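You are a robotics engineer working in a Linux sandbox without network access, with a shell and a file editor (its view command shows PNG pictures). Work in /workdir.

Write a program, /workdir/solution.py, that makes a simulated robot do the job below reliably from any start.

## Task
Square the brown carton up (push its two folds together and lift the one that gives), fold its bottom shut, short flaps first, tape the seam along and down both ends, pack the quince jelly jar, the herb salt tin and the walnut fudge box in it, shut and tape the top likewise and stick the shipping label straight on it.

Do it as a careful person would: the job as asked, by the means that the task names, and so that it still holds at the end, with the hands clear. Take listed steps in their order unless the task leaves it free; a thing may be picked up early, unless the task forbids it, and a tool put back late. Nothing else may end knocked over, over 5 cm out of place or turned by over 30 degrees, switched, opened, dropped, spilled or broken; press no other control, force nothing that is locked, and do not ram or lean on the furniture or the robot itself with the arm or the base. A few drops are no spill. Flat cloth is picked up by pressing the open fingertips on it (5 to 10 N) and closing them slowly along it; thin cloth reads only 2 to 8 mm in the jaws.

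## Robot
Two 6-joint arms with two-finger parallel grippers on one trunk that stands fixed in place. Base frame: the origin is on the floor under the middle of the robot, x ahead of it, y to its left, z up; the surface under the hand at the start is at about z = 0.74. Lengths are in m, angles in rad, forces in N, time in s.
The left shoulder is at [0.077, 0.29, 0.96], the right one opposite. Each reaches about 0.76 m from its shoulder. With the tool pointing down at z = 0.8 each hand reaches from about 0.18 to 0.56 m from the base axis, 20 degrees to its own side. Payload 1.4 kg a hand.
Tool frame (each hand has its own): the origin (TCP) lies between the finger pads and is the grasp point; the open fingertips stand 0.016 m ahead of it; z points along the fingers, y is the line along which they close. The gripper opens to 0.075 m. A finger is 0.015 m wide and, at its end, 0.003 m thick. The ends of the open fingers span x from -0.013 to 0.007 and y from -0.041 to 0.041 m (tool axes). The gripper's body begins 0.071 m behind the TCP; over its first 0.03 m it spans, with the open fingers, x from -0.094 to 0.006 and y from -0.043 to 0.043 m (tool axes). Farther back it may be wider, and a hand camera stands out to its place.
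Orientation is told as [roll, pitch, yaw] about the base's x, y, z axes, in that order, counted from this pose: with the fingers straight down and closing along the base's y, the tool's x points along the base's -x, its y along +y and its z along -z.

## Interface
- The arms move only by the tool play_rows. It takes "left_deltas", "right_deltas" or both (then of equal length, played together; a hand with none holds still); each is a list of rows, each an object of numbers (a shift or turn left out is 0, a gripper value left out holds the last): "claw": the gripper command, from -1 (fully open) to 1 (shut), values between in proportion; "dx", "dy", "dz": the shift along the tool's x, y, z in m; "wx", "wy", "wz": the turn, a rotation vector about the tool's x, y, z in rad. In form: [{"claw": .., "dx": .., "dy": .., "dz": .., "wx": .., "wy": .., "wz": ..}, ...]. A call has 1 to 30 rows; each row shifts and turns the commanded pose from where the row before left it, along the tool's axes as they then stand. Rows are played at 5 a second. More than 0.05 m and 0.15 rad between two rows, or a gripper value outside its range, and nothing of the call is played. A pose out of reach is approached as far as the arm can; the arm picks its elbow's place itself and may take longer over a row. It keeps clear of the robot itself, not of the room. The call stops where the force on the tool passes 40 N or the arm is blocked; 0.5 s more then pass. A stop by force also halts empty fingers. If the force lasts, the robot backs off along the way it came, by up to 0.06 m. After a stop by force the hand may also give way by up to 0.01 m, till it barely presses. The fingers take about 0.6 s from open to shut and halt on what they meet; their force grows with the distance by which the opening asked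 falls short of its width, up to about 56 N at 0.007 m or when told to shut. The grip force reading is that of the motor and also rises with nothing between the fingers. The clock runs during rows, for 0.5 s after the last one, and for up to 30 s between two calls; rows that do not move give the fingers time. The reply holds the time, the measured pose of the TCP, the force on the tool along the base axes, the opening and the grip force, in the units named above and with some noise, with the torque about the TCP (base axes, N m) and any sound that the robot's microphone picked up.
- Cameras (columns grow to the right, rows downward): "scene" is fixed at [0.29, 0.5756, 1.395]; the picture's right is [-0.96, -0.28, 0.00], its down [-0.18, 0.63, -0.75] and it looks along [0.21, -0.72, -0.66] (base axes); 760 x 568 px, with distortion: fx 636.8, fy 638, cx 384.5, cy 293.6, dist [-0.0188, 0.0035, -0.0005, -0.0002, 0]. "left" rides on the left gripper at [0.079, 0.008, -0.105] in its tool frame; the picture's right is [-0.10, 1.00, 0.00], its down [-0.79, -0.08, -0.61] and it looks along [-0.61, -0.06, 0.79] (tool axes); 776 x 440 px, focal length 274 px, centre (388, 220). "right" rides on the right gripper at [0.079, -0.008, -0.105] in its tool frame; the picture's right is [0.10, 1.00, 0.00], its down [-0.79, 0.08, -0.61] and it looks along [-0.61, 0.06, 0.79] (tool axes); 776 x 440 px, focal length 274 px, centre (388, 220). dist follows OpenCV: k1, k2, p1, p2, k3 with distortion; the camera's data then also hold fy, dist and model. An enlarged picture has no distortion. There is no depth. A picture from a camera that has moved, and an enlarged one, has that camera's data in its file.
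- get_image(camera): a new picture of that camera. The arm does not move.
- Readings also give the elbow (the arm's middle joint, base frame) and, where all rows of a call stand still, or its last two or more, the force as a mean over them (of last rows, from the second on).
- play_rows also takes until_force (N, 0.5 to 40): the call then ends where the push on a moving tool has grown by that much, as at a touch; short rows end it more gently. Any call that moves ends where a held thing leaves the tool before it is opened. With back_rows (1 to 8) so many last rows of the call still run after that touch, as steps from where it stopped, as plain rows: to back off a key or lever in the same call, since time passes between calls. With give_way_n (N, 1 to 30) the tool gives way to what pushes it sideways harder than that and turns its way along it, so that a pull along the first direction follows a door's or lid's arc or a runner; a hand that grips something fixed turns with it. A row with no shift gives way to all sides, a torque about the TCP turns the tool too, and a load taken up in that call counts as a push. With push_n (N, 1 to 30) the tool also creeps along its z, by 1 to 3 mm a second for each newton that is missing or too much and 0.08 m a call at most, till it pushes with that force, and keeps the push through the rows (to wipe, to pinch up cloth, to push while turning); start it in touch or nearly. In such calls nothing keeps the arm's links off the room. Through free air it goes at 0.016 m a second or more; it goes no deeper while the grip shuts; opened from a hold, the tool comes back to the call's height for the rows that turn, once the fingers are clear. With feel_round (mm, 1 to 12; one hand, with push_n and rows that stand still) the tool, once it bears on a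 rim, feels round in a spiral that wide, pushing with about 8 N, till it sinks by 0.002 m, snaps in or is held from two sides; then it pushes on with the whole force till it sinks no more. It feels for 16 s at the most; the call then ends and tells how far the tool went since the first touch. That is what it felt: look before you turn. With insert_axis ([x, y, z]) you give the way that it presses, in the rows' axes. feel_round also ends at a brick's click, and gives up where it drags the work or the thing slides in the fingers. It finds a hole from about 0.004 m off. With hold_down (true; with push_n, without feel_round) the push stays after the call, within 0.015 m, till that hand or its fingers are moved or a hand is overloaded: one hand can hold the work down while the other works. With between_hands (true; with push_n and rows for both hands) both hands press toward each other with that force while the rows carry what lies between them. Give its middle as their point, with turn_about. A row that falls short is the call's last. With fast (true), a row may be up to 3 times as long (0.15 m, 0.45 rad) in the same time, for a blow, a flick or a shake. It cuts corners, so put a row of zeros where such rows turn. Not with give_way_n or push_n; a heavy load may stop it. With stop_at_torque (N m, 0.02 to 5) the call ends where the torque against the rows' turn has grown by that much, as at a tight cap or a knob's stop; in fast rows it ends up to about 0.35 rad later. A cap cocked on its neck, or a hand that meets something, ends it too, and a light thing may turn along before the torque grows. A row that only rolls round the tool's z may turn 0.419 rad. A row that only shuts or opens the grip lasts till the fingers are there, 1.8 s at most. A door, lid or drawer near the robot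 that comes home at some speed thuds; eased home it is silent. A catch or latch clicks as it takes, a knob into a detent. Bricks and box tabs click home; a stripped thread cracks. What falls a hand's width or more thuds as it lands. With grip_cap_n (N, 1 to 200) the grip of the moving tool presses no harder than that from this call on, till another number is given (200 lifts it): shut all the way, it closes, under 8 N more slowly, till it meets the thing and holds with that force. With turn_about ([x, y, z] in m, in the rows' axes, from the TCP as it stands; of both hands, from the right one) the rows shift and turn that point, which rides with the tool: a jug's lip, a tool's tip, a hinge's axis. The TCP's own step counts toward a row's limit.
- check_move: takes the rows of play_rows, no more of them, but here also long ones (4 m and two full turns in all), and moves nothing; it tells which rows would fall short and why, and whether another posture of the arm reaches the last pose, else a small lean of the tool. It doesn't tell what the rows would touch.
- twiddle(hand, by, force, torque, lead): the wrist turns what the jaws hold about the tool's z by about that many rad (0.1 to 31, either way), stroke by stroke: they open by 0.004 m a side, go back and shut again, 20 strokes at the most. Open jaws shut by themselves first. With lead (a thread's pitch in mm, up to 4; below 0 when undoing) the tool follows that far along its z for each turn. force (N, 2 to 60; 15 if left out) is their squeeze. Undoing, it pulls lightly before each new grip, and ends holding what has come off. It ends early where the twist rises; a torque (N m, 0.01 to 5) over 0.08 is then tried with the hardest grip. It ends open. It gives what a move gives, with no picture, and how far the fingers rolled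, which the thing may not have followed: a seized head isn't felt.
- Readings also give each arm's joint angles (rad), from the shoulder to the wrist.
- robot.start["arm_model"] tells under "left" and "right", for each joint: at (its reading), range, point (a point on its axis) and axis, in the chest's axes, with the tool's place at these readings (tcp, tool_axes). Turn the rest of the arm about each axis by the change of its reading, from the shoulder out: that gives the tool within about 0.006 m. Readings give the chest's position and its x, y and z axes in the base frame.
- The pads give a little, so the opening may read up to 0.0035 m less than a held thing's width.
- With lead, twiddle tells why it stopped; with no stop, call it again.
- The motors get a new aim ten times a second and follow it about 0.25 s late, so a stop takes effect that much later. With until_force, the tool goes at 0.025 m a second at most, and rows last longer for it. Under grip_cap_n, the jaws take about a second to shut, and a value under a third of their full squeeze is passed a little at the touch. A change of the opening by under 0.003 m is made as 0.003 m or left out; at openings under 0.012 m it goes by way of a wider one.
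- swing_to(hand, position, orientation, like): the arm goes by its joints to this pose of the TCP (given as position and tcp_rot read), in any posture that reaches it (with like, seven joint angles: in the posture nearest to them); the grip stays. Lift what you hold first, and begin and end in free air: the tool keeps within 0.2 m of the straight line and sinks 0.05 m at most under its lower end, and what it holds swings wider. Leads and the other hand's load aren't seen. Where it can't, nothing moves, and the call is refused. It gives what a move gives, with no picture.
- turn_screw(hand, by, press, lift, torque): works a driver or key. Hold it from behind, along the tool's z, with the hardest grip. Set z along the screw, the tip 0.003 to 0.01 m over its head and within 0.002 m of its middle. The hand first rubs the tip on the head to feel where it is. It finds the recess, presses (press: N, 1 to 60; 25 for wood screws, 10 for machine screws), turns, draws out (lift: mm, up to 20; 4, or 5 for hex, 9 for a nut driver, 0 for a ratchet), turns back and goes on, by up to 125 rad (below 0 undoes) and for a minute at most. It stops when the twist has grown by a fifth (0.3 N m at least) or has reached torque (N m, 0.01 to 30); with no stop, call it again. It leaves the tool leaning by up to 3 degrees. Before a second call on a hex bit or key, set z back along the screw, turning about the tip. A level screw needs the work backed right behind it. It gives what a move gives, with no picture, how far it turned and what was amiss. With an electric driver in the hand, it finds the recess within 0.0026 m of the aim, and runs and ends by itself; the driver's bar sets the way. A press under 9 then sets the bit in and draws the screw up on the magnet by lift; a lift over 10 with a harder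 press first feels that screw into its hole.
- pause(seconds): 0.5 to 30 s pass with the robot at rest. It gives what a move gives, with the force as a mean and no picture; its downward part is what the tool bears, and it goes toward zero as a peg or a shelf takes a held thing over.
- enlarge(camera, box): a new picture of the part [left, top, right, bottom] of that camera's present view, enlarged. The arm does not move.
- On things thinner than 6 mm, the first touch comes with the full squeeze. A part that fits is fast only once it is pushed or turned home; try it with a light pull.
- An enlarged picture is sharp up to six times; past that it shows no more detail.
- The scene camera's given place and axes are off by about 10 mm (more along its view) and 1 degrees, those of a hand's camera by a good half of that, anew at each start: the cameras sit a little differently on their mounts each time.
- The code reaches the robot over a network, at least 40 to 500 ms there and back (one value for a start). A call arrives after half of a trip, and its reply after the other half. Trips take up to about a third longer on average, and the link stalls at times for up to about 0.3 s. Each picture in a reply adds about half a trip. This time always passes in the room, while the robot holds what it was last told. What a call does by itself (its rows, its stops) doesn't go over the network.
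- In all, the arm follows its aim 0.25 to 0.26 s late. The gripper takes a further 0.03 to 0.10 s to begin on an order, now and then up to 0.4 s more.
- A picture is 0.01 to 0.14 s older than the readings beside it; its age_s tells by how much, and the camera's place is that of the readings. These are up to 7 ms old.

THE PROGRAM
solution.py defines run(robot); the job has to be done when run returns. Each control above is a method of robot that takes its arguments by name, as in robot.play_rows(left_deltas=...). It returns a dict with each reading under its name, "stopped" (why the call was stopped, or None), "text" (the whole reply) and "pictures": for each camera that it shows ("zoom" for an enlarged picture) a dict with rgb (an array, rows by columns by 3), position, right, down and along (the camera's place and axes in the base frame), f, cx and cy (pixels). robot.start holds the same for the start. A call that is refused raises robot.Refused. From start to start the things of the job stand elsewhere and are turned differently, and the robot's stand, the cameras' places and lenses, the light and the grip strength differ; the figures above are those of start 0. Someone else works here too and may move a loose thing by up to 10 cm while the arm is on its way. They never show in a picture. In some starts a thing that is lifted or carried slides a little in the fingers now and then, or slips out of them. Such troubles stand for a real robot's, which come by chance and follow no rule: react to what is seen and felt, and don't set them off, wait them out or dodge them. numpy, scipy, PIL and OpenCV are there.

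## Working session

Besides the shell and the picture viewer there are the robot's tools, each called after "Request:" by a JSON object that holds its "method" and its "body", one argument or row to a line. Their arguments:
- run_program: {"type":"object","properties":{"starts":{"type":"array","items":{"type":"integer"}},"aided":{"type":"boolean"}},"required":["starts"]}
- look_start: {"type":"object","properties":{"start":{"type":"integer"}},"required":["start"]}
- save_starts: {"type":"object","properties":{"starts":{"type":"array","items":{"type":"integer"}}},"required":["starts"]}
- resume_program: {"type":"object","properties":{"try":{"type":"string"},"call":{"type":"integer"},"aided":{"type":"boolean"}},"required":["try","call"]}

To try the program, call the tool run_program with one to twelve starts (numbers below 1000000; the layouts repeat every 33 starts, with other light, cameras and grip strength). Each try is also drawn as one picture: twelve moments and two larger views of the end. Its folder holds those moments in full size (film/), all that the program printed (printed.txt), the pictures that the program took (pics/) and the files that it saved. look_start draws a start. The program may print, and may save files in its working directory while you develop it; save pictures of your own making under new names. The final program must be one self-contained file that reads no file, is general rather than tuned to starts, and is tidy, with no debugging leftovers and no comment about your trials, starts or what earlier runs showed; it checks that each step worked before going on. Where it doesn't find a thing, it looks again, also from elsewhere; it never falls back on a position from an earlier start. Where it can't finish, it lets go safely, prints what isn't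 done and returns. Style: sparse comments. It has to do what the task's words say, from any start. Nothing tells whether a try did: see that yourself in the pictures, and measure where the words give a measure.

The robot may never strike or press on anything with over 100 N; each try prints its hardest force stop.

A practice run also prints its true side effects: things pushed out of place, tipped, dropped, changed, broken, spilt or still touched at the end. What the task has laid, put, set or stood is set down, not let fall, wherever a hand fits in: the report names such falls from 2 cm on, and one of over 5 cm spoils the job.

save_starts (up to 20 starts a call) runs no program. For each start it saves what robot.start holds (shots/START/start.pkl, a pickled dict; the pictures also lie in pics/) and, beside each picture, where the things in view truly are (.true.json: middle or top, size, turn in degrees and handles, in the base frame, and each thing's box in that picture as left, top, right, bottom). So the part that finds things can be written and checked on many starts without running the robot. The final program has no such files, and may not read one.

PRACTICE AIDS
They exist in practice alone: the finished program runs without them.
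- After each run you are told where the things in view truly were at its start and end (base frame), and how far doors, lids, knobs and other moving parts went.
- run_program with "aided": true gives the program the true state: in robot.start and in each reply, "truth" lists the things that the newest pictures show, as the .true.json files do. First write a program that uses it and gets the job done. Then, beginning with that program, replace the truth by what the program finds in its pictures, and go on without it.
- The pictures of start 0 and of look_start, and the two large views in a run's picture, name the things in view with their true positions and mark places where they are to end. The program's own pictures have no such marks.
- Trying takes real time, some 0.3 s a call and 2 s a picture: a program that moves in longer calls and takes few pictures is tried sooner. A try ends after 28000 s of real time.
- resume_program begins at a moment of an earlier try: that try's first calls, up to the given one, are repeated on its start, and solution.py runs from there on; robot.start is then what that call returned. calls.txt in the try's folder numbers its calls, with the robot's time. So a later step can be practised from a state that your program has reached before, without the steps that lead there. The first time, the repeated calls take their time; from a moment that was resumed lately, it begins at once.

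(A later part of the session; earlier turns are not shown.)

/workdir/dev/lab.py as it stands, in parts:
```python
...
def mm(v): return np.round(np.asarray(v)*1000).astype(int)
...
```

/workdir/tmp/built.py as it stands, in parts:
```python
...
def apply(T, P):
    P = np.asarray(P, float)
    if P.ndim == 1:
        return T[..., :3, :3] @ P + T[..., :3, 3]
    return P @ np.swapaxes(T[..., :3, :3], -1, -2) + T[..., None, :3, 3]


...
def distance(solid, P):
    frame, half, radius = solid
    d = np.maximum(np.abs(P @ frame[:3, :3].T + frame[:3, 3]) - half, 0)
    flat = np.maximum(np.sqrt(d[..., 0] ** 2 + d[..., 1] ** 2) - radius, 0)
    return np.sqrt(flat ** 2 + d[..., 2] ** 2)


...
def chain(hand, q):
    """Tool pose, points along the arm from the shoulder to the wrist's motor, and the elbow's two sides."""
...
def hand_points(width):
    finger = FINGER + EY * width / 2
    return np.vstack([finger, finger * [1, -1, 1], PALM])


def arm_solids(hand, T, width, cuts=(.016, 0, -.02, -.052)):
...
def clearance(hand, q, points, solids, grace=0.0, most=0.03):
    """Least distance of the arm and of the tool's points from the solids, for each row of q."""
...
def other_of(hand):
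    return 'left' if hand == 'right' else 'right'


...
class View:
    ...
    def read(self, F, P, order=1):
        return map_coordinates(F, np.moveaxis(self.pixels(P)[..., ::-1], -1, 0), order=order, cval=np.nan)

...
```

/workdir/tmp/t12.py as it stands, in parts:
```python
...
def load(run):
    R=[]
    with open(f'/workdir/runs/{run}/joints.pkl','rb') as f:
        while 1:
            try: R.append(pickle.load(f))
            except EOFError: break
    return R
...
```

```bash
cd /workdir; grep -h SHORT runs/082_start{4,6,8,11}/printed.txt | cut -c1-220; cat > tmp/k1.py <<'E'
from t12 import *
import re
out=[]
for run in ('082_start4','082_start6','082_start8','082_start9','082_start11','081_start12','080_start5'):
    R=load(run); short={int(m[0]):m[1] for m in re.findall(r'SHORT (\d+) (.*)',open(f'runs/{run}/printed.txt').read())}
    cmd={}; calls={}
    for r in R: calls.setdefault(r['n'],[]).append(r)
    for n,rs in calls.items():
        for r in rs: cmd[r['hand']]=r['cmd']
        if len(cmd)==2:
            for r in rs:
                h=r['hand']; o=other_of(h); P=hand_points(.02)
                a=clearance(h,cmd[h][None],P,TRUNK,most=.06)[0]; S=arm_solids(o,fk(o,cmd[o]),.02); b={k:clearance(h,cmd[h][None],P,{k:v},most=.06)[0] for k,v in S.items()}; k=min(b,key=b.get)
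                out.append((run,n,h,r['who'],round(a*1000),round(b[k]*1000),k,n in short and ('body' if 'body' in short[n] else 'arm' if 'other arm' in short[n] else 'else')))
        if n in short:
            for r in rs: cmd[r['hand']]=r['read']
print('short'); [print(o) for o in out if o[-1]]
print('ok trunk'); [print(o) for o in sorted((o for o in out if not o[-1]),key=lambda o:o[4])[:12]]
print('ok arms'); [print(o) for o in sorted((o for o in out if not o[-1]),key=lambda o:o[5])[:25]]
E
python tmp/k1.py
```

```text
  SHORT 454 move bend left hand out of reach, approached as far as the arm can
  SHORT 458 move bend left hand out of reach, approached as far as the arm can
  SHORT 466 move let_be right hand out of reach, approached as far as the arm can
  SHORT 534 roll_on lay_strip right hand out of reach, approached as far as the arm can
  SHORT 537 roll_on lay_strip right hand out of reach, approached as far as the arm can
  SHORT 491 move bend left hand out of reach, approached as far as the arm can
  SHORT 495 move bend left hand out of reach, approached as far as the arm can
  SHORT 499 move let_be left hand out of reach, approached as far as the arm can
  SHORT 503 move let_be right hand out of reach, approached as far as the arm can
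  SHORT 403 sweep travel left hand out of reach, approached as far as the arm can
  SHORT 404 sweep travel right hand out of reach, approached as far as the arm can
  SHORT 485 move bend left hand out of reach, approached as far as the arm can
  SHORT 489 move bend left hand out of reach, approached as far as the arm can
  SHORT 497 move let_be right hand out of reach, approached as far as the arm can
  SHORT 427 move bend left hand out of reach, approached as far as the arm can
  SHORT 431 move bend left hand out of reach, approached as far as the arm can
  SHORT 439 move let_be right hand out of reach, approached as far as the arm can
  SHORT 505 roll_on lay_strip right hand out of reach, approached as far as the arm can
  SHORT 506 roll_on lay_strip right hand out of reach, approached as far as the arm can
  SHORT 507 roll_on lay_strip right hand out of reach, approached as far as the arm can
  SHORT 508 roll_on lay_strip right hand out of reach, approached as far as the arm can
  SHORT 509 roll_on lay_strip right hand out of reach, approached as far as the arm can
  SHORT 573 roll_on lay_strip right hand out of reach, approached as far as the arm can
  SHORT 574 roll_on lay_strip right hand out of reach, approached as far as the arm can
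  SHORT 575 roll_on lay_strip right hand out of reach, approached as far as the arm can
  SHORT 576 roll_on lay_strip right hand out of reach, approached as far as the arm can
  SHORT 641 roll_on lay_strip right hand out of reach, approached as far as the arm can
  SHORT 642 roll_on lay_strip right hand out of reach, approached as far as the arm can
  SHORT 643 roll_on lay_strip right hand out of reach, approached as far as the arm can
  SHORT 644 roll_on lay_strip right hand out of reach, approached as far as the arm can
short
('082_start4', 454, 'left', 'move.play', -9, 54, 'right arm 6', 'else')
('082_start4', 458, 'left', 'move.play', 41, 60, 'right arm 0', 'else')
('082_start4', 466, 'right', 'move.play', 60, 60, 'left arm 0', 'else')
('082_start4', 534, 'right', 'roll_on.play', 60, 26, 'left arm 2', 'else')
('082_start4', 537, 'right', 'roll_on.play', 60, 31, 'left arm 5', 'else')
('082_start6', 491, 'left', 'move.play', -4, 50, 'right arm 6', 'else')
('082_start6', 495, 'left', 'move.play', 46, 60, 'right arm 0', 'else')
('082_start6', 499, 'left', 'move.play', -26, 60, 'right arm 0', 'else')
('082_start6', 503, 'right', 'move.play', 60, 60, 'left arm 0', 'else')
('082_start8', 403, 'left', 'sweep.play', 60, 21, 'right arm 6', 'else')
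('082_start8', 404, 'right', 'sweep.play', 60, 60, 'left arm 0', 'else')
('082_start8', 485, 'left', 'move.play', -10, 52, 'right arm 6', 'else')
('082_start8', 489, 'left', 'move.play', 60, 60, 'right arm 0', 'else')
('082_start8', 497, 'right', 'move.play', 60, 60, 'left arm 0', 'else')
('082_start11', 427, 'left', 'move.play', -7, 45, 'right arm 6', 'else')
('082_start11', 431, 'left', 'move.play', 60, 60, 'right arm 0', 'else')
('082_start11', 439, 'right', 'move.play', 60, 60, 'left arm 0', 'else')
('082_start11', 505, 'right', 'roll_on.play', 60, 36, 'left arm 2', 'else')
('082_start11', 506, 'right', 'roll_on.play', 60, 29, 'left arm 5', 'else')
('082_start11', 507, 'right', 'roll_on.play', 60, 38, 'left arm 5', 'else')
('082_start11', 508, 'right', 'roll_on.play', 60, 27, 'left arm 5', 'else')
('082_start11', 509, 'right', 'roll_on.play', 60, 22, 'left arm 5', 'else')
('082_start11', 573, 'right', 'roll_on.play', 60, 28, 'left arm 5', 'else')
('082_start11', 574, 'right', 'roll_on.play', 60, 37, 'left arm 5', 'else')
('082_start11', 575, 'right', 'roll_on.play', 60, 26, 'left arm 5', 'else')
('082_start11', 576, 'right', 'roll_on.play', 60, 20, 'left arm 5', 'else')
('082_start11', 641, 'right', 'roll_on.play', 60, 28, 'left arm 5', 'else')
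('082_start11', 642, 'right', 'roll_on.play', 60, 37, 'left arm 5', 'else')
('082_start11', 643, 'right', 'roll_on.play', 60, 27, 'left arm 5', 'else')
('082_start11', 644, 'right', 'roll_on.play', 60, 23, 'left arm 5', 'else')
('080_start5', 613, 'left', 'move.play', 60, -9, 'right arm 6', 'else')
('080_start5', 615, 'left', 'press.play', 60, -2, 'right arm 6', 'else')
('080_start5', 616, 'left', 'grip.play', 60, -3, 'right arm 6', 'else')
('080_start5', 669, 'left', 'move.play', 60, -7, 'right arm 6', 'else')
ok trunk
('082_start4', 462, 'left', 'move.play', -24, 60, 'right arm 0', False)
('082_start11', 435, 'left', 'move.play', -18, 60, 'right arm 0', False)
('082_start8', 493, 'left', 'move.play', -15, 60, 'right arm 0', False)
('082_start4', 460, 'left', 'press.play', -5, 60, 'right arm 0', False)
('082_start4', 461, 'left', 'grip.play', -5, 60, 'right arm 0', False)
('082_start8', 491, 'left', 'press.play', -2, 60, 'right arm 0', False)
('082_start8', 492, 'left', 'grip.play', -2, 60, 'right arm 0', False)
('082_start11', 433, 'left', 'press.play', -2, 60, 'right arm 0', False)
('082_start11', 434, 'left', 'grip.play', -2, 60, 'right arm 0', False)
('082_start11', 312, 'left', 'move.play', 0, 60, 'right arm 0', False)
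('082_start6', 497, 'left', 'press.play', 2, 60, 'right arm 0', False)
('082_start6', 498, 'left', 'grip.play', 2, 60, 'right arm 0', False)
ok arms
('080_start5', 271, 'left', 'move.play', 60, -1, 'right arm 6', False)
('082_start8', 406, 'left', 'press.play', 60, 0, 'right arm 4', False)
('082_start8', 407, 'left', 'grip.play', 60, 0, 'right arm 4', False)
('080_start5', 184, 'left', 'move.play', 60, 9, 'right arm 6', False)
('080_start5', 184, 'right', 'move.play', 60, 9, 'left arm 6', False)
('080_start5', 520, 'left', 'move.play', 60, 12, 'right arm 6', False)
('082_start6', 159, 'left', 'move.play', 60, 14, 'right arm 12', False)
('082_start6', 560, 'left', 'move.play', 60, 14, 'right arm 6', False)
('080_start5', 520, 'right', 'move.play', 60, 14, 'left arm 6', False)
('082_start6', 159, 'right', 'move.play', 60, 16, 'left arm 14', False)
('082_start6', 469, 'right', 'move.play', 60, 16, 'left arm 14', False)
('082_start11', 498, 'left', 'move.play', 60, 16, 'right arm 6', False)
('082_start11', 633, 'left', 'move.play', 60, 16, 'right arm 6', False)
('082_start11', 321, 'left', 'move.play', 60, 17, 'right arm 7', False)
('082_start11', 565, 'left', 'move.play', 60, 17, 'right arm 6', False)
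('082_start6', 469, 'left', 'move.play', 60, 18, 'right arm 6', False)
('080_start5', 612, 'left', 'press.play', 60, 18, 'right arm 6', False)
('082_start4', 659, 'left', 'grip.play', 60, 19, 'right arm 6', False)
('080_start5', 668, 'left', 'press.play', 60, 19, 'right arm 6', False)
('080_start5', 270, 'left', 'press.play', 60, 20, 'right arm 6', False)
('082_start4', 658, 'right', 'move.play', 60, 21, 'left arm 9', False)
('082_start9', 197, 'left', 'move.play', 60, 21, 'right arm 6', False)
('080_start5', 740, 'left', 'move.play', 60, 21, 'right arm 7', False)
('082_start4', 526, 'left', 'move.play', 60, 22, 'right arm 6', False)
('082_start8', 338, 'left', 'sweep.play', 60, 22, 'right arm 3', False)
```

```bash
cd /workdir; cat > tmp/k2.py <<'E'
from t12 import *
import re
run=sys.argv[1]; R=load(run); cmd={}; rd={}
for r in R:
    cmd[r['hand']]=r['cmd']; rd[r['hand']]=r['read']
    if int(sys.argv[2])<=r['n']<=int(sys.argv[3]):
        print(r['n'],r['hand'],r['who'],'cmd',r['cmd'].round(2),'read',r['read'].round(2),'push',r['push'].round(0))
        if r['hand']=='right' and len(sys.argv)>4:
            for Q in (cmd,):
                T,J,E=chain('right',Q['right']); U,K,F=chain('left',Q['left']); S=arm_solids('left',U,0)
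                parts={'fingers':apply(T,hand_points(.02)[:2*len(FINGER)]),'palm':apply(T,PALM)}
                for k,(a,b) in enumerate(zip(J,J[1:])): parts[f'link{k}']=np.linspace(a,b,10)
                d={(p,s):distance(v,P).min()-.042*p.startswith('link') for p,P in parts.items() for s,v in S.items()}
                print('     ',[(k[0],k[1][-2:],round(d[k]*1000)) for k in sorted(d,key=d.get)[:5]])
print([mm(x) for x in J],mm(T[:3,3])); print([mm(x) for x in K],mm(U[:3,3]))
E
python tmp/k2.py 082_start11 499 510 1; python tmp/k2.py 082_start4 527 538 1 | grep -A1 right | cut -c1-200 | tail -18
```

```text
499 left sweep.play cmd [0.63 1.   0.82 0.77 1.01 0.06] read [0.64 0.97 0.85 0.75 1.04 0.05] push [0. 0. 0.]
500 left move.play cmd [0.64 1.03 0.95 0.66 1.04 0.05] read [0.63 0.99 0.93 0.69 0.99 0.06] push [-0. -0. -3.]
501 left press.play cmd [0.64 1.11 1.   0.76 1.14 0.03] read [0.64 0.99 0.94 0.69 0.99 0.06] push [ -0.  -0. -15.]
502 right roll_on.play cmd [ 0.51 -0.31  2.41 -0.16  1.61 -0.55] read [ 0.5  -0.3   2.38 -0.15  1.59 -0.54] push [-0.  0. -6.]
      [('fingers', ' 2', 85), ('fingers', ' 3', 89), ('fingers', ' 4', 98), ('palm', ' 2', 103), ('fingers', ' 8', 117)]
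503 right roll_on.play cmd [ 0.84 -0.25  2.48 -0.28  1.97 -0.57] read [ 0.83 -0.27  2.45 -0.26  1.96 -0.59] push [-0.  0. -6.]
      [('fingers', ' 2', 63), ('fingers', ' 3', 64), ('palm', ' 2', 70), ('fingers', ' 4', 80), ('fingers', ' 8', 94)]
504 right roll_on.play cmd [ 1.09 -0.15  2.42 -0.36  2.23 -0.57] read [ 1.09 -0.17  2.43 -0.32  2.23 -0.6 ] push [-0.  0. -6.]
      [('fingers', ' 5', 40), ('palm', ' 5', 41), ('fingers', ' 2', 43), ('palm', ' 2', 54), ('palm', ' 0', 57)]
505 right roll_on.play cmd [ 1.11 -0.15  2.41 -0.44  2.28 -0.65] read [ 1.1  -0.16  2.43 -0.34  2.25 -0.6 ] push [-0.  0. -2.]
      [('fingers', ' 2', 36), ('fingers', ' 5', 36), ('palm', ' 5', 38), ('palm', ' 2', 50), ('palm', ' 0', 52)]
506 right roll_on.play cmd [ 1.14 -0.13  2.39 -0.45  2.33 -0.62] read [ 1.1  -0.16  2.43 -0.34  2.25 -0.6 ] push [ 0.  0. -2.]
      [('fingers', ' 5', 29), ('palm', ' 5', 33), ('fingers', ' 2', 33), ('palm', ' 0', 45), ('fingers', ' 1', 45)]
507 right roll_on.play cmd [ 1.13 -0.12  2.41 -0.38  2.34 -0.63] read [ 1.1  -0.16  2.43 -0.34  2.25 -0.6 ] push [ 1. -1. -5.]
      [('fingers', ' 5', 38), ('palm', ' 5', 38), ('fingers', ' 2', 47), ('palm', ' 2', 54), ('palm', ' 0', 55)]
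508 right roll_on.play cmd [ 1.16 -0.12  2.39 -0.47  2.36 -0.67] read [ 1.1  -0.16  2.43 -0.34  2.25 -0.6 ] push [ 0.  0. -1.]
      [('fingers', ' 5', 27), ('palm', ' 5', 32), ('fingers', ' 2', 33), ('palm', ' 0', 42), ('fingers', ' 0', 42)]
509 right roll_on.play cmd [ 1.21 -0.05  2.39 -0.53  2.43 -0.7 ] read [ 1.1  -0.16  2.43 -0.34  2.25 -0.6 ] push [ 0.  0. -0.]
      [('fingers', ' 5', 22), ('palm', ' 5', 27), ('fingers', ' 0', 33), ('fingers', ' 2', 34), ('fingers', ' 1', 36)]
[array([  67, -281,  960]), array([  62, -295, 1224]), array([  76, -256, 1267]), array([ 138,  -90, 1097]), array([ 163,  -23, 1080]), array([ 168,  -10, 1136])] [ 325   -1 1027]
[array([ 76, 288, 960]), array([ 267,  147, 1077]), array([ 292,  129, 1128]), array([ 460,    4, 1001]), array([476,  -7, 930]), array([521, -40, 946])] [432 -63 773]
530 right roll_on.play cmd [ 0.47 -0.35  2.44 -0.14  1.51 -0.55] read [ 0.43 -0.34  2.4  -0.14  1.47 -0.57] push [-0.  0. -6.]
      [('fingers', ' 2', 71), ('fingers', ' 3', 75), ('fingers', ' 4', 85), ('palm', ' 2', 98), ('fingers', ' 8', 100)]
531 right roll_on.play cmd [ 0.82 -0.31  2.52 -0.26  1.89 -0.57] read [ 0.79 -0.33  2.49 -0.25  1.86 -0.62] push [-0.  0. -6.]
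      [('fingers', ' 3', 54), ('fingers', ' 2', 54), ('fingers', ' 4', 69), ('palm', ' 2', 69), ('fingers', ' 8', 81)]
532 right roll_on.play cmd [ 1.09 -0.21  2.47 -0.35  2.17 -0.57] read [ 1.06 -0.22  2.48 -0.33  2.15 -0.62] push [-0.  0. -6.]
      [('fingers', ' 2', 35), ('fingers', ' 5', 41), ('palm', ' 5', 43), ('palm', ' 2', 54), ('fingers', ' 3', 55)]
533 right roll_on.play cmd [ 1.11 -0.21  2.47 -0.43  2.22 -0.64] read [ 1.09 -0.2   2.48 -0.36  2.18 -0.62] push [-0.  0. -2.]
      [('fingers', ' 2', 30), ('fingers', ' 5', 37), ('palm', ' 5', 41), ('fingers', ' 3', 53), ('palm', ' 2', 53)]
534 right roll_on.play cmd [ 1.15 -0.18  2.44 -0.44  2.27 -0.62] read [ 1.1  -0.2   2.47 -0.37  2.19 -0.61] push [ 0.  0. -2.]
      [('fingers', ' 2', 26), ('fingers', ' 5', 30), ('palm', ' 5', 35), ('fingers', ' 0', 46), ('fingers', ' 1', 46)]
535 right roll_on.play cmd [ 1.14 -0.17  2.5  -0.32  2.28 -0.6 ] read [ 1.15 -0.17  2.48 -0.38  2.27 -0.59] push [ 1. -1. -5.]
      [('fingers', ' 5', 55), ('fingers', ' 2', 55), ('palm', ' 5', 56), ('palm', ' 2', 62), ('fingers', ' 3', 71)]
536 right roll_on.play cmd [ 1.16 -0.17  2.49 -0.46  2.3  -0.67] read [ 1.16 -0.17  2.48 -0.45  2.29 -0.63] push [ 0.  0. -1.]
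      [('fingers', ' 5', 35), ('fingers', ' 2', 36), ('palm', ' 5', 41), ('fingers', ' 0', 51), ('palm', ' 0', 55)]
537 right roll_on.play cmd [ 1.22 -0.1   2.48 -0.53  2.37 -0.7 ] read [ 1.16 -0.17  2.48 -0.46  2.29 -0.64] push [ 0.  0. -0.]
      [('fingers', ' 5', 31), ('palm', ' 5', 37), ('fingers', ' 2', 39), ('fingers', ' 0', 48), ('fingers', ' 1', 48)]
```

```bash
cd /workdir; cat > tmp/k3.py <<'E'
from t12 import *
import re
X,_=pickle.load(open('tmp/c5.pkl','rb')); names=[f[7:-4] for f in sorted(glob.glob('tmp/c4_*.pkl'))]
def dist(qr,ql,x=None):
    if x is None: x=np.zeros(30)
    T,J,E=chain('right',qr+x[15:21]); S=arm_solids('left',fk('left',ql+x[:6]),0); d=x[27:30]-x[12:15]
    P=apply(T,hand_points(.02))+d; return round(1000*min(distance(S[f'left arm {k}'],P).min() for k in (0,1,2,5)))
for run,x in zip(names,X):
    R=load(run); short={int(m) for m in re.findall(r'SHORT (\d+)',open(f'runs/{run}/printed.txt').read())}; cmd={}; rd={}; L=[]
    for r in R:
        cmd[r['hand']]=r['cmd']; rd[r['hand']]=r['read']
        if 'roll_on' in r['who'] and dist(cmd['right'],cmd['left'])<42:
            L.append(f"{r['n']}{'S' if r['n'] in short else ' '}:{dist(cmd['right'],cmd['left'])}/{dist(cmd['right'],rd['left'])}/{dist(cmd['right'],cmd['left'],x)}/{dist(cmd['right'],rd['left'],x)}")
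    print(run,*L[:16])
E
python tmp/k3.py
```

```text
080_start5
081_start12
082_start1
082_start11 243 :40/44/52/52 244 :41/50/51/51 504 :40/54/45/48 505S:36/47/39/44 506S:29/39/36/39 507S:38/54/42/46 508S:27/36/36/38 509S:22/29/33/33 571 :39/54/43/47 572 :34/47/37/44 573S:28/38/34/39 574S:37/54/41/45 575S:26/36/34/37 576S:20/28/32/33 639 :39/54/44/47 640 :35/47/38/44
082_start4 263 :41/54/51/63 264 :41/57/53/63 265 :36/52/48/57 268 :39/46/55/55 269 :40/54/55/55 532 :35/55/46/57 533 :30/53/43/55 534S:26/43/39/49 536 :35/54/49/55 537S:31/49/48/51 600 :36/53/46/56 601 :30/53/43/54 602 :26/43/39/48 603 :39/54/50/54 604 :26/42/41/48 605 :28/41/46/46
082_start6
082_start8 240 :41/53/52/61 241 :34/48/45/55 243 :39/50/50/56 244 :37/45/55/54 245 :41/54/54/54 254 :40/50/55/54 564 :39/57/50/67 565 :36/58/50/66 566 :29/53/42/57 568 :32/54/46/58 569 :41/61/55/60 578 :34/61/46/72
082_start9
```

```bash
cd /workdir; cat > tmp/k4.py <<'E'
from t12 import *
import re
names=[f[7:-4] for f in sorted(glob.glob('tmp/c4_*.pkl'))]
def dist(qr,ql):
    T,J,E=chain('right',qr); U,K,F=chain('left',ql); P=apply(T,hand_points(.02)); Q=apply(T,[[0,0,0]])
    seg=lambda a,b,P:round(1000*np.linalg.norm(P[:,None]-np.linspace(a,b,30),axis=2).min())
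    return seg(K[1],K[1],P),seg(K[2],K[2],P),seg(K[1],K[3],P),seg(K[0],K[1],P),seg(K[1],K[3],Q)
for run in names:
    R=load(run); short={int(m) for m in re.findall(r'SHORT (\d+)',open(f'runs/{run}/printed.txt').read())}; cmd={}; L=[]
    for r in R:
        cmd[r['hand']]=r['cmd']
        if 'roll_on' in r['who'] and (d:=dist(cmd['right'],cmd['left']))[2]<72: L.append(f"{r['n']}{'S' if r['n'] in short else ' '}:"+'/'.join(map(str,d)))
    print(run,*L[:18])
E
python tmp/k4.py; grep -A3 "SHORT 50[5-9]\|SHORT 53[47]" runs/082_start11/printed.txt runs/082_start4/printed.txt | grep TEXT | cut -c1-330 | head
```

```text
080_start5
081_start12
082_start1
082_start11 506S:92/91/71/92/88 508S:89/91/70/89/88 509S:78/89/69/78/85 573S:91/91/69/91/86 575S:88/91/68/88/86 576S:77/89/68/77/83 641S:91/91/70/91/87 643S:89/93/71/89/88
082_start4 533 :101/104/69/101/84 534S:92/94/63/92/79 601 :102/105/69/102/84 602 :93/95/64/93/80 604 :91/96/65/91/80 605 :87/98/69/87/84 614 :112/115/70/112/85
082_start6
082_start8 566 :103/106/68/103/84
082_start9
runs/082_start11/printed.txt-  TEXT 505 right hand out of reach, approached as far as the arm can: row 2 (row 2: the arm would meet the other arm; short by 0.004 m and 0.017 rad)
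runs/082_start11/printed.txt-  TEXT 506 right hand out of reach, approached as far as the arm can: row 1 (row 1: the arm would meet the other arm; short by 0.021 m and 0.105 rad)
runs/082_start11/printed.txt-  TEXT 507 right hand out of reach, approached as far as the arm can: row 1 (row 1: the arm would meet the other arm; short by 0.026 m and 0.105 rad)
runs/082_start11/printed.txt-  TEXT 508 right hand out of reach, approached as far as the arm can: row 1 (row 1: the arm would meet the other arm; short by 0.036 m and 0.122 rad)
runs/082_start11/printed.txt-  TEXT 509 right hand out of reach, approached as far as the arm can: row 1 (row 1: the arm would meet the other arm; short by 0.034 m and 0.14 rad)
runs/082_start4/printed.txt-  TEXT 534 right hand out of reach, approached as far as the arm can: row 1 (row 1: the arm would meet the other arm; short by 0.004 m and 0.017 rad)
runs/082_start4/printed.txt-  TEXT 537 right hand out of reach, approached as far as the arm can: row 1 (row 1: the arm would meet the other arm; short by 0.007 m and 0.017 rad)
```

```bash
cd /workdir; cp -r src tmp/src_bak5; cp dev/lab.py tmp/lab_bak5.py; cat tmp/ed.py; cat tmp/dry.sh; cat tmp/dall.py; ls dev; cat dev/dry*.py | head -70; grep -n "ik(\|fk(\|best_of(\|select(\|choose(\|arm_solids(\|clearance(\|route(\|within_reach(\|TRUNK\|\.trunk" src/[c-m]*.py | cut -c1-150
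```

```text
def edit(f,*pairs):
    s=open(f).read()
    for a,b in pairs:
        assert s.count(a)==1,(f,a,s.count(a))
        s=s.replace(a,b)
    open(f,'w').write(s)
def cut(f,a,b,new):
    """replace from the start of a up to the start of b (b=None: end)"""
    s=open(f).read(); assert s.count(a)==1,(f,a,s.count(a)); i=s.index(a); j=len(s) if b is None else s.index(b,i+1)
    open(f,'w').write(s[:i]+new+s[j:])
#!/bin/bash
cd /workdir; timeout 550 python3 dev/dry.py ${1:-3} 2>&1 | cut -c1-${3:-250} | tail -${2:-60}
"""dry runs over layouts: python tmp/dall.py steps(comma) layouts..."""
import sys,os; os.environ['DRY']='1'; os.environ['OMP_NUM_THREADS']='1'; os.environ['OPENBLAS_NUM_THREADS']='1'; sys.path.insert(0,'/workdir/dev')
import io,contextlib,multiprocessing,traceback
from dry import Dummy
from lab import *
import lab
OPT['quiet']=True
def spy(name,f):
    o=getattr(lab,name)
    def w(*a,**k):
        r=o(*a,**k); t=f(r,*a)
        if t: print(' ',t)
        return r
    setattr(lab,name,w)
spy('slide_flat',lambda r,g,D:f"slide{mm(D[:2,3]-g.c0[:2,3])}{deg(wrap(heading(D[:3,0])-heading(g.c0[:3,0]))):.0f}")
spy('flat_goal',lambda r,g:setattr(g,'c0',g.carton.frame))
spy('put_down',lambda r,g,h,G:f"{g.cur}{mm(G[:2,3])}"+(f"{deg(heading(G[:3,0])):.0f}" if g.cur=='gun' else '') if caller(3)!='lay_strip' and caller(3)!='return_gun' else 0)
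def one(n):
    f=io.StringIO(); t=time.time(); d=Dummy(n)
    with contextlib.redirect_stdout(f):
        try: start(d,eval(sys.argv[1]))
        except Exception: print('EXC',traceback.format_exc()[-400:])
    L=[]
    for l in f.getvalue().split('\n'):
        l=l.strip().split(' z=')[0]
        if l and l not in L and not any(k in l for k in os.environ.get('SKIP','zzz').split(',')): L.append(l)
    return f'{n} ({time.time()-t:.0f}s,{d.t:.0f}s): '+'; '.join(L)
with multiprocessing.Pool(2) as p:
    for r in p.imap(one,list(map(int,sys.argv[2:])) or range(33)): print(r[:420],flush=True)
__pycache__
cal3.pkl
col.py
dry.py
exp.py
gun.py
kin.py
lab.py
lab_old.py
layouts.pkl
mot.py
old_037.py
old_038.py
old_044.py
old_045.py
old_051.py
old_052.py
old_053.py
old_054.py
old_058.py
old_063.py
old_066.py
vis.py
world.py
"""dry run: python3 dev/dry.py START  (kinematic dummy, blank pictures)"""
import sys,os,json,pickle,runpy; sys.path.insert(0,'/workdir/dev')
from kin import *
class Dummy:
    class Refused(Exception): pass
    def __init__(s,n):
        s.start=pickle.load(open(f'/workdir/shots/{n}/start.pkl','rb')); T={}
        for c in ['scene','left','right']:
            for t in json.load(open(f'/workdir/shots/{n}/pics/000_{c}.true.json'))['things']: T[t['name']]=t
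        s.start['truth']=list(T.values()); s.n=n
        s.T={h:pose(rpy(s.start[h+'_tcp_rot']),s.start[h+'_position']) for h in SIDE}; s.t=0; s.w={h:.075 for h in SIDE}
        s.X={}
        for h in SIDE:
            p=s.start['pictures'][h]; s.X[h]=inv(s.T[h])@pose(np.c_[p['right'],p['down'],p['along']],p['position'])
    def reply(s):
        r=dict(stopped=None,text='',time=round(s.t,1),pictures={})
        for h in SIDE:
            r[h+'_position']=list(s.T[h][:3,3]); r[h+'_tcp_rot']=list(Rotation.from_matrix(s.T[h][:3,:3]@DOWN).as_euler('xyz'))
            r[h+'_force']=[0,0,0]; r[h+'_moment']=[0,0,0]; r[h+'_width']=s.w[h]; r[h+'_grip_force']=0
        return r
    def play_rows(s,left_deltas=None,right_deltas=None,**k):
        for h,rows in (('left',left_deltas),('right',right_deltas)):
            for r in rows or []:
                v=np.array([r.get(k,0) for k in ('dx','dy','dz','wx','wy','wz')]); s.T[h]=s.T[h]@pose(rotv(v[3:]),v[:3])
                if 'claw' in r: s.w[h]=round((1-r['claw'])*.0375,4)
        s.t+=.7+.2*len(left_deltas or right_deltas); return s.reply()
    def swing_to(s,hand,position,orientation): s.T[hand]=pose(rpy(orientation),position); s.t+=2; return s.reply()
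    def check_move(s,**k): return dict(text='',stopped=None)
    def pause(s,seconds): s.t+=seconds; return s.reply()
    def get_image(s,camera):
        p=dict(s.start['pictures'][camera])
        if camera in SIDE:
            C=s.T[camera]@s.X[camera]; p.update(position=C[:3,3],right=C[:3,0],down=C[:3,1],along=C[:3,2])
        return dict(stopped=None,text='',pictures={camera:p})
    def enlarge(s,camera,box): return dict(stopped=None,text='',pictures={'zoom':s.get_image(camera)['pictures'][camera]})
if __name__=='__main__':
    os.makedirs('/tmp/dry',exist_ok=True); os.chdir('/tmp/dry'); os.environ['DRY']='1'
    d=Dummy(int(sys.argv[1])); runpy.run_path('/workdir/solution.py')['run'](d); print('dry ok',d.t)
src/c_rig.py:27:        self.offsets, self.trunk, self.mount = np.zeros(6), np.eye(4), np.eye(4)
src/c_rig.py:47:            q = ik(self.hand, self.read)[0]
src/c_rig.py:48:            self.command, self.doubt = between(self.command, fk(self.hand, q + self.drag(q)), self.doubt), 0.3
src/c_rig.py:78:        q = ik(self.hand, self.read)[0]
src/c_rig.py:82:        return self.trunk @ fk(self.hand, self.joints())
src/c_rig.py:85:        return ik(self.hand, inv(self.trunk) @ T)[0]
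src/c_rig.py:98:        D = inv(self.command) @ fk(self.hand, self.asked(T, self.push) + self.drag(q) + self.trim)
src/c_rig.py:133:            solids.update(arm_solids(other.hand, other.aim, other.jaws))
src/c_rig.py:161:            solids += grown(arm_solids(hand, arm.now(), arm.width, np.linspace(.016, -.06, 12)), margin).values()
src/c_rig.py:172:            need(ik(hand, np.array(path))[1].min() > -0.02, f'the {hand} hand cannot reach')
src/c_rig.py:238:        q, margin = ik(hand, goal)
src/c_rig.py:241:        corners = route(hand, ik(hand, arm.aim)[0], q, points, solids)
src/c_rig.py:244:        return timed(list(fk(hand, np.array(steps + [q]))), 0.042, 0.13)
src/c_rig.py:268:            solids = arm_solids('left', left, OPEN)
src/c_rig.py:269:            if clearance('right', ik('right', right)[0][None], self['right'].points(), solids)[0] < 0.025:
src/e_camera.py:173:    cost += 0.05 * np.abs(ik(hand, options)[0] - ik(hand, arm.aim)[0]).max(1)
src/e_camera.py:175:    return options[select(hand, 'look', options, [(np.eye(4), rig.solids(hand))], points, cost, 0.03)]
src/f_survey.py:3:ASIDE = {hand: fk(hand, np.array([-.7, -.3, 1.9, 1.1, 1.57, 0])) for hand in HANDS}
src/f_survey.py:11:    T = fk(hand, q)
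src/f_survey.py:15:        u, v, depth = apply(inv(fk(hand, q) @ rig[hand].lens), [*target, TABLE]).T
src/f_survey.py:17:        good = good[clearance(hand, good, hand_points(OPEN), rig.solids(hand), most=0.05) > 0.035]
src/f_survey.py:20:    order = [ik(hand, rig[hand].aim)[0]]
src/f_survey.py:23:    return fk(hand, np.array(order[1:]))
src/f_survey.py:101:        return np.vstack([trunk(x) @ nudge(fk(hand, q + y[:6]), y[6:]) @ rig[hand].lens
src/f_survey.py:135:        arm.offsets, arm.mount, arm.trunk = y[:6], nudge(np.eye(4), y[6:]), trunk(x)
src/h_carton.py:38:    stages.append((stages[0][0], TRUNK, C[:3, :3] @ [0, 2, -8]))
src/h_carton.py:39:    k, merit = best_of('left', pins, stages, beyond_tips(0), 0, cost, 0.012)
src/h_carton.py:42:    solids.update(arm_solids('left', stages[0][0] @ pins[k], 0))
src/h_carton.py:45:    j, other = best_of('right', pads, stages, beyond_tips(OPEN), 0, cost, 0.012)
src/h_carton.py:57:        k, own = best_of(hand, options, stages, beyond_tips(0), 0, cost, 0.015)
src/h_carton.py:207:        k, merit = best_of('right', holds, stages, hand_points(.02), 0, abs(place) * 2 + abs(slant) * .002, 0.012)
src/h_carton.py:254:                                                     **(arm_solids('right', s.flap(*BACK) @ H['right'], .02) if H else {})})
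src/h_carton.py:256:        H[hand] = holds[select(hand, 'square the carton', holds, stages, hand_points(.02),
src/h_carton.py:298:            stages += [(T, rig.solids(carton=body)), (T, TRUNK, P[:3, :3] @ inward * 7)]
src/h_carton.py:299:        hold, merit = choose(hand, stages, lambda R: 0.3 * np.abs(np.arccos(R[..., 2] @ inward) - rad(55)))
src/h_carton.py:352:    H = holds[select('right', 'slide the carton', holds, stages, hand_points(.04), abs(slant) * .003 + abs(place) * 3)]
src/i_shut.py:27:                                      **(arm_solids(other, spot(other, *way) @ H[other], width) if H else {})})
src/i_shut.py:29:        k = select(hand, 'fold a short flap', options, stages, points, abs(slant) * .003 + abs(tilt - 15) * .006, .015)
src/i_shut.py:59:              for angle in (0, 40, 75)] + [(c.flap(*flap, rad(80)), TRUNK, -EZ * 3)]
src/i_shut.py:60:    H = holds[select('left', 'bend a long flap', holds, stages, hand_points(0.01), abs(abs(slant) - 80) * .002)]
src/i_shut.py:93:    hold = lid @ holds[select('right', 'hold the short flaps', holds, stages, hand_points(OPEN))]
src/i_shut.py:94:    H = pinch_end(rig, FRONT, arm_solids('right', hold, OPEN))
src/i_shut.py:126:    H = lid @ holds[select('left', 'hold the flaps down', holds, stages, hand_points(.03), tilt * .004 + along * 2, .02)]
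src/j_pack.py:20:        roll = np.abs(ik(hand, before @ holds)[0][:, 5]) * 0.05
src/j_pack.py:21:        H = holds[select(hand, f'take the {name}', holds, over(rig, name, before), hand_points(jaws), cost + roll)]
src/j_pack.py:75:    reach = np.mean([ik('left', planar(*spot, 0) @ turns[::3, None] @ holds)[1] > 0.3 for spot in spots[:20]], (0, 1))
src/j_pack.py:79:        q, margin = ik('left', G @ turns @ H)
src/j_pack.py:82:        k, merit = best_of('left', turns @ H, over(rig, name, G), hand_points(OPEN), 0, abs(q[:, 5]) * 0.1 + ~good, 0.012)
src/j_pack.py:113:        return best_of('right', holds, over(rig, name, G), hand_points(OPEN), room=0.012)[1] > 0.6
src/j_pack.py:126:        return within_reach('right', T @ holds[0])
src/k_tape.py:26:    return best_of('right', BACKHAND[None], over(rig, 'gun', G), hand_points(.055))[1]
src/k_tape.py:45:            j, other = best_of('right', FOREHANDS, stages, hand_points(.055), room=.012)
src/k_tape.py:56:    merits = [best_of('right', H[None], stages, hand_points(.055), room=.012)[1] for H in FOREHANDS]
src/k_tape.py:69:            T = fk('right', leaning('right', q, EZ * GRIPS['gun'][3], apply(inv(H), GRIPS['gun'][4])))
src/k_tape.py:70:        sweep.append({**arm_solids('right', T, GRIPS['gun'][0]), **solids_of('gun', T @ inv(H))})
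src/k_tape.py:98:    hold, merit = choose('left', stages, lambda R: 0.4 * np.arccos(-R[:, 2, 2]))
src/l_label.py:22:    k = select('left', 'place the label', options, [(T, rig.solids()) for T in (L, L, L, lid, lid)],
src/l_label.py:72:    stages = [*((dabs[0], {**rig.solids(), **arm_solids('left', low @ shift(-EZ * back), .01)}) for back in (0, .04)),
src/l_label.py:73:              (raised(dabs[0], .04), {**rig.solids(), **arm_solids('left', raised(T, .03), .01)}),
src/l_label.py:75:    K, merit = choose('right', stages, lambda R: 0.5 * np.arccos(-R[:, 2, 2]))
```

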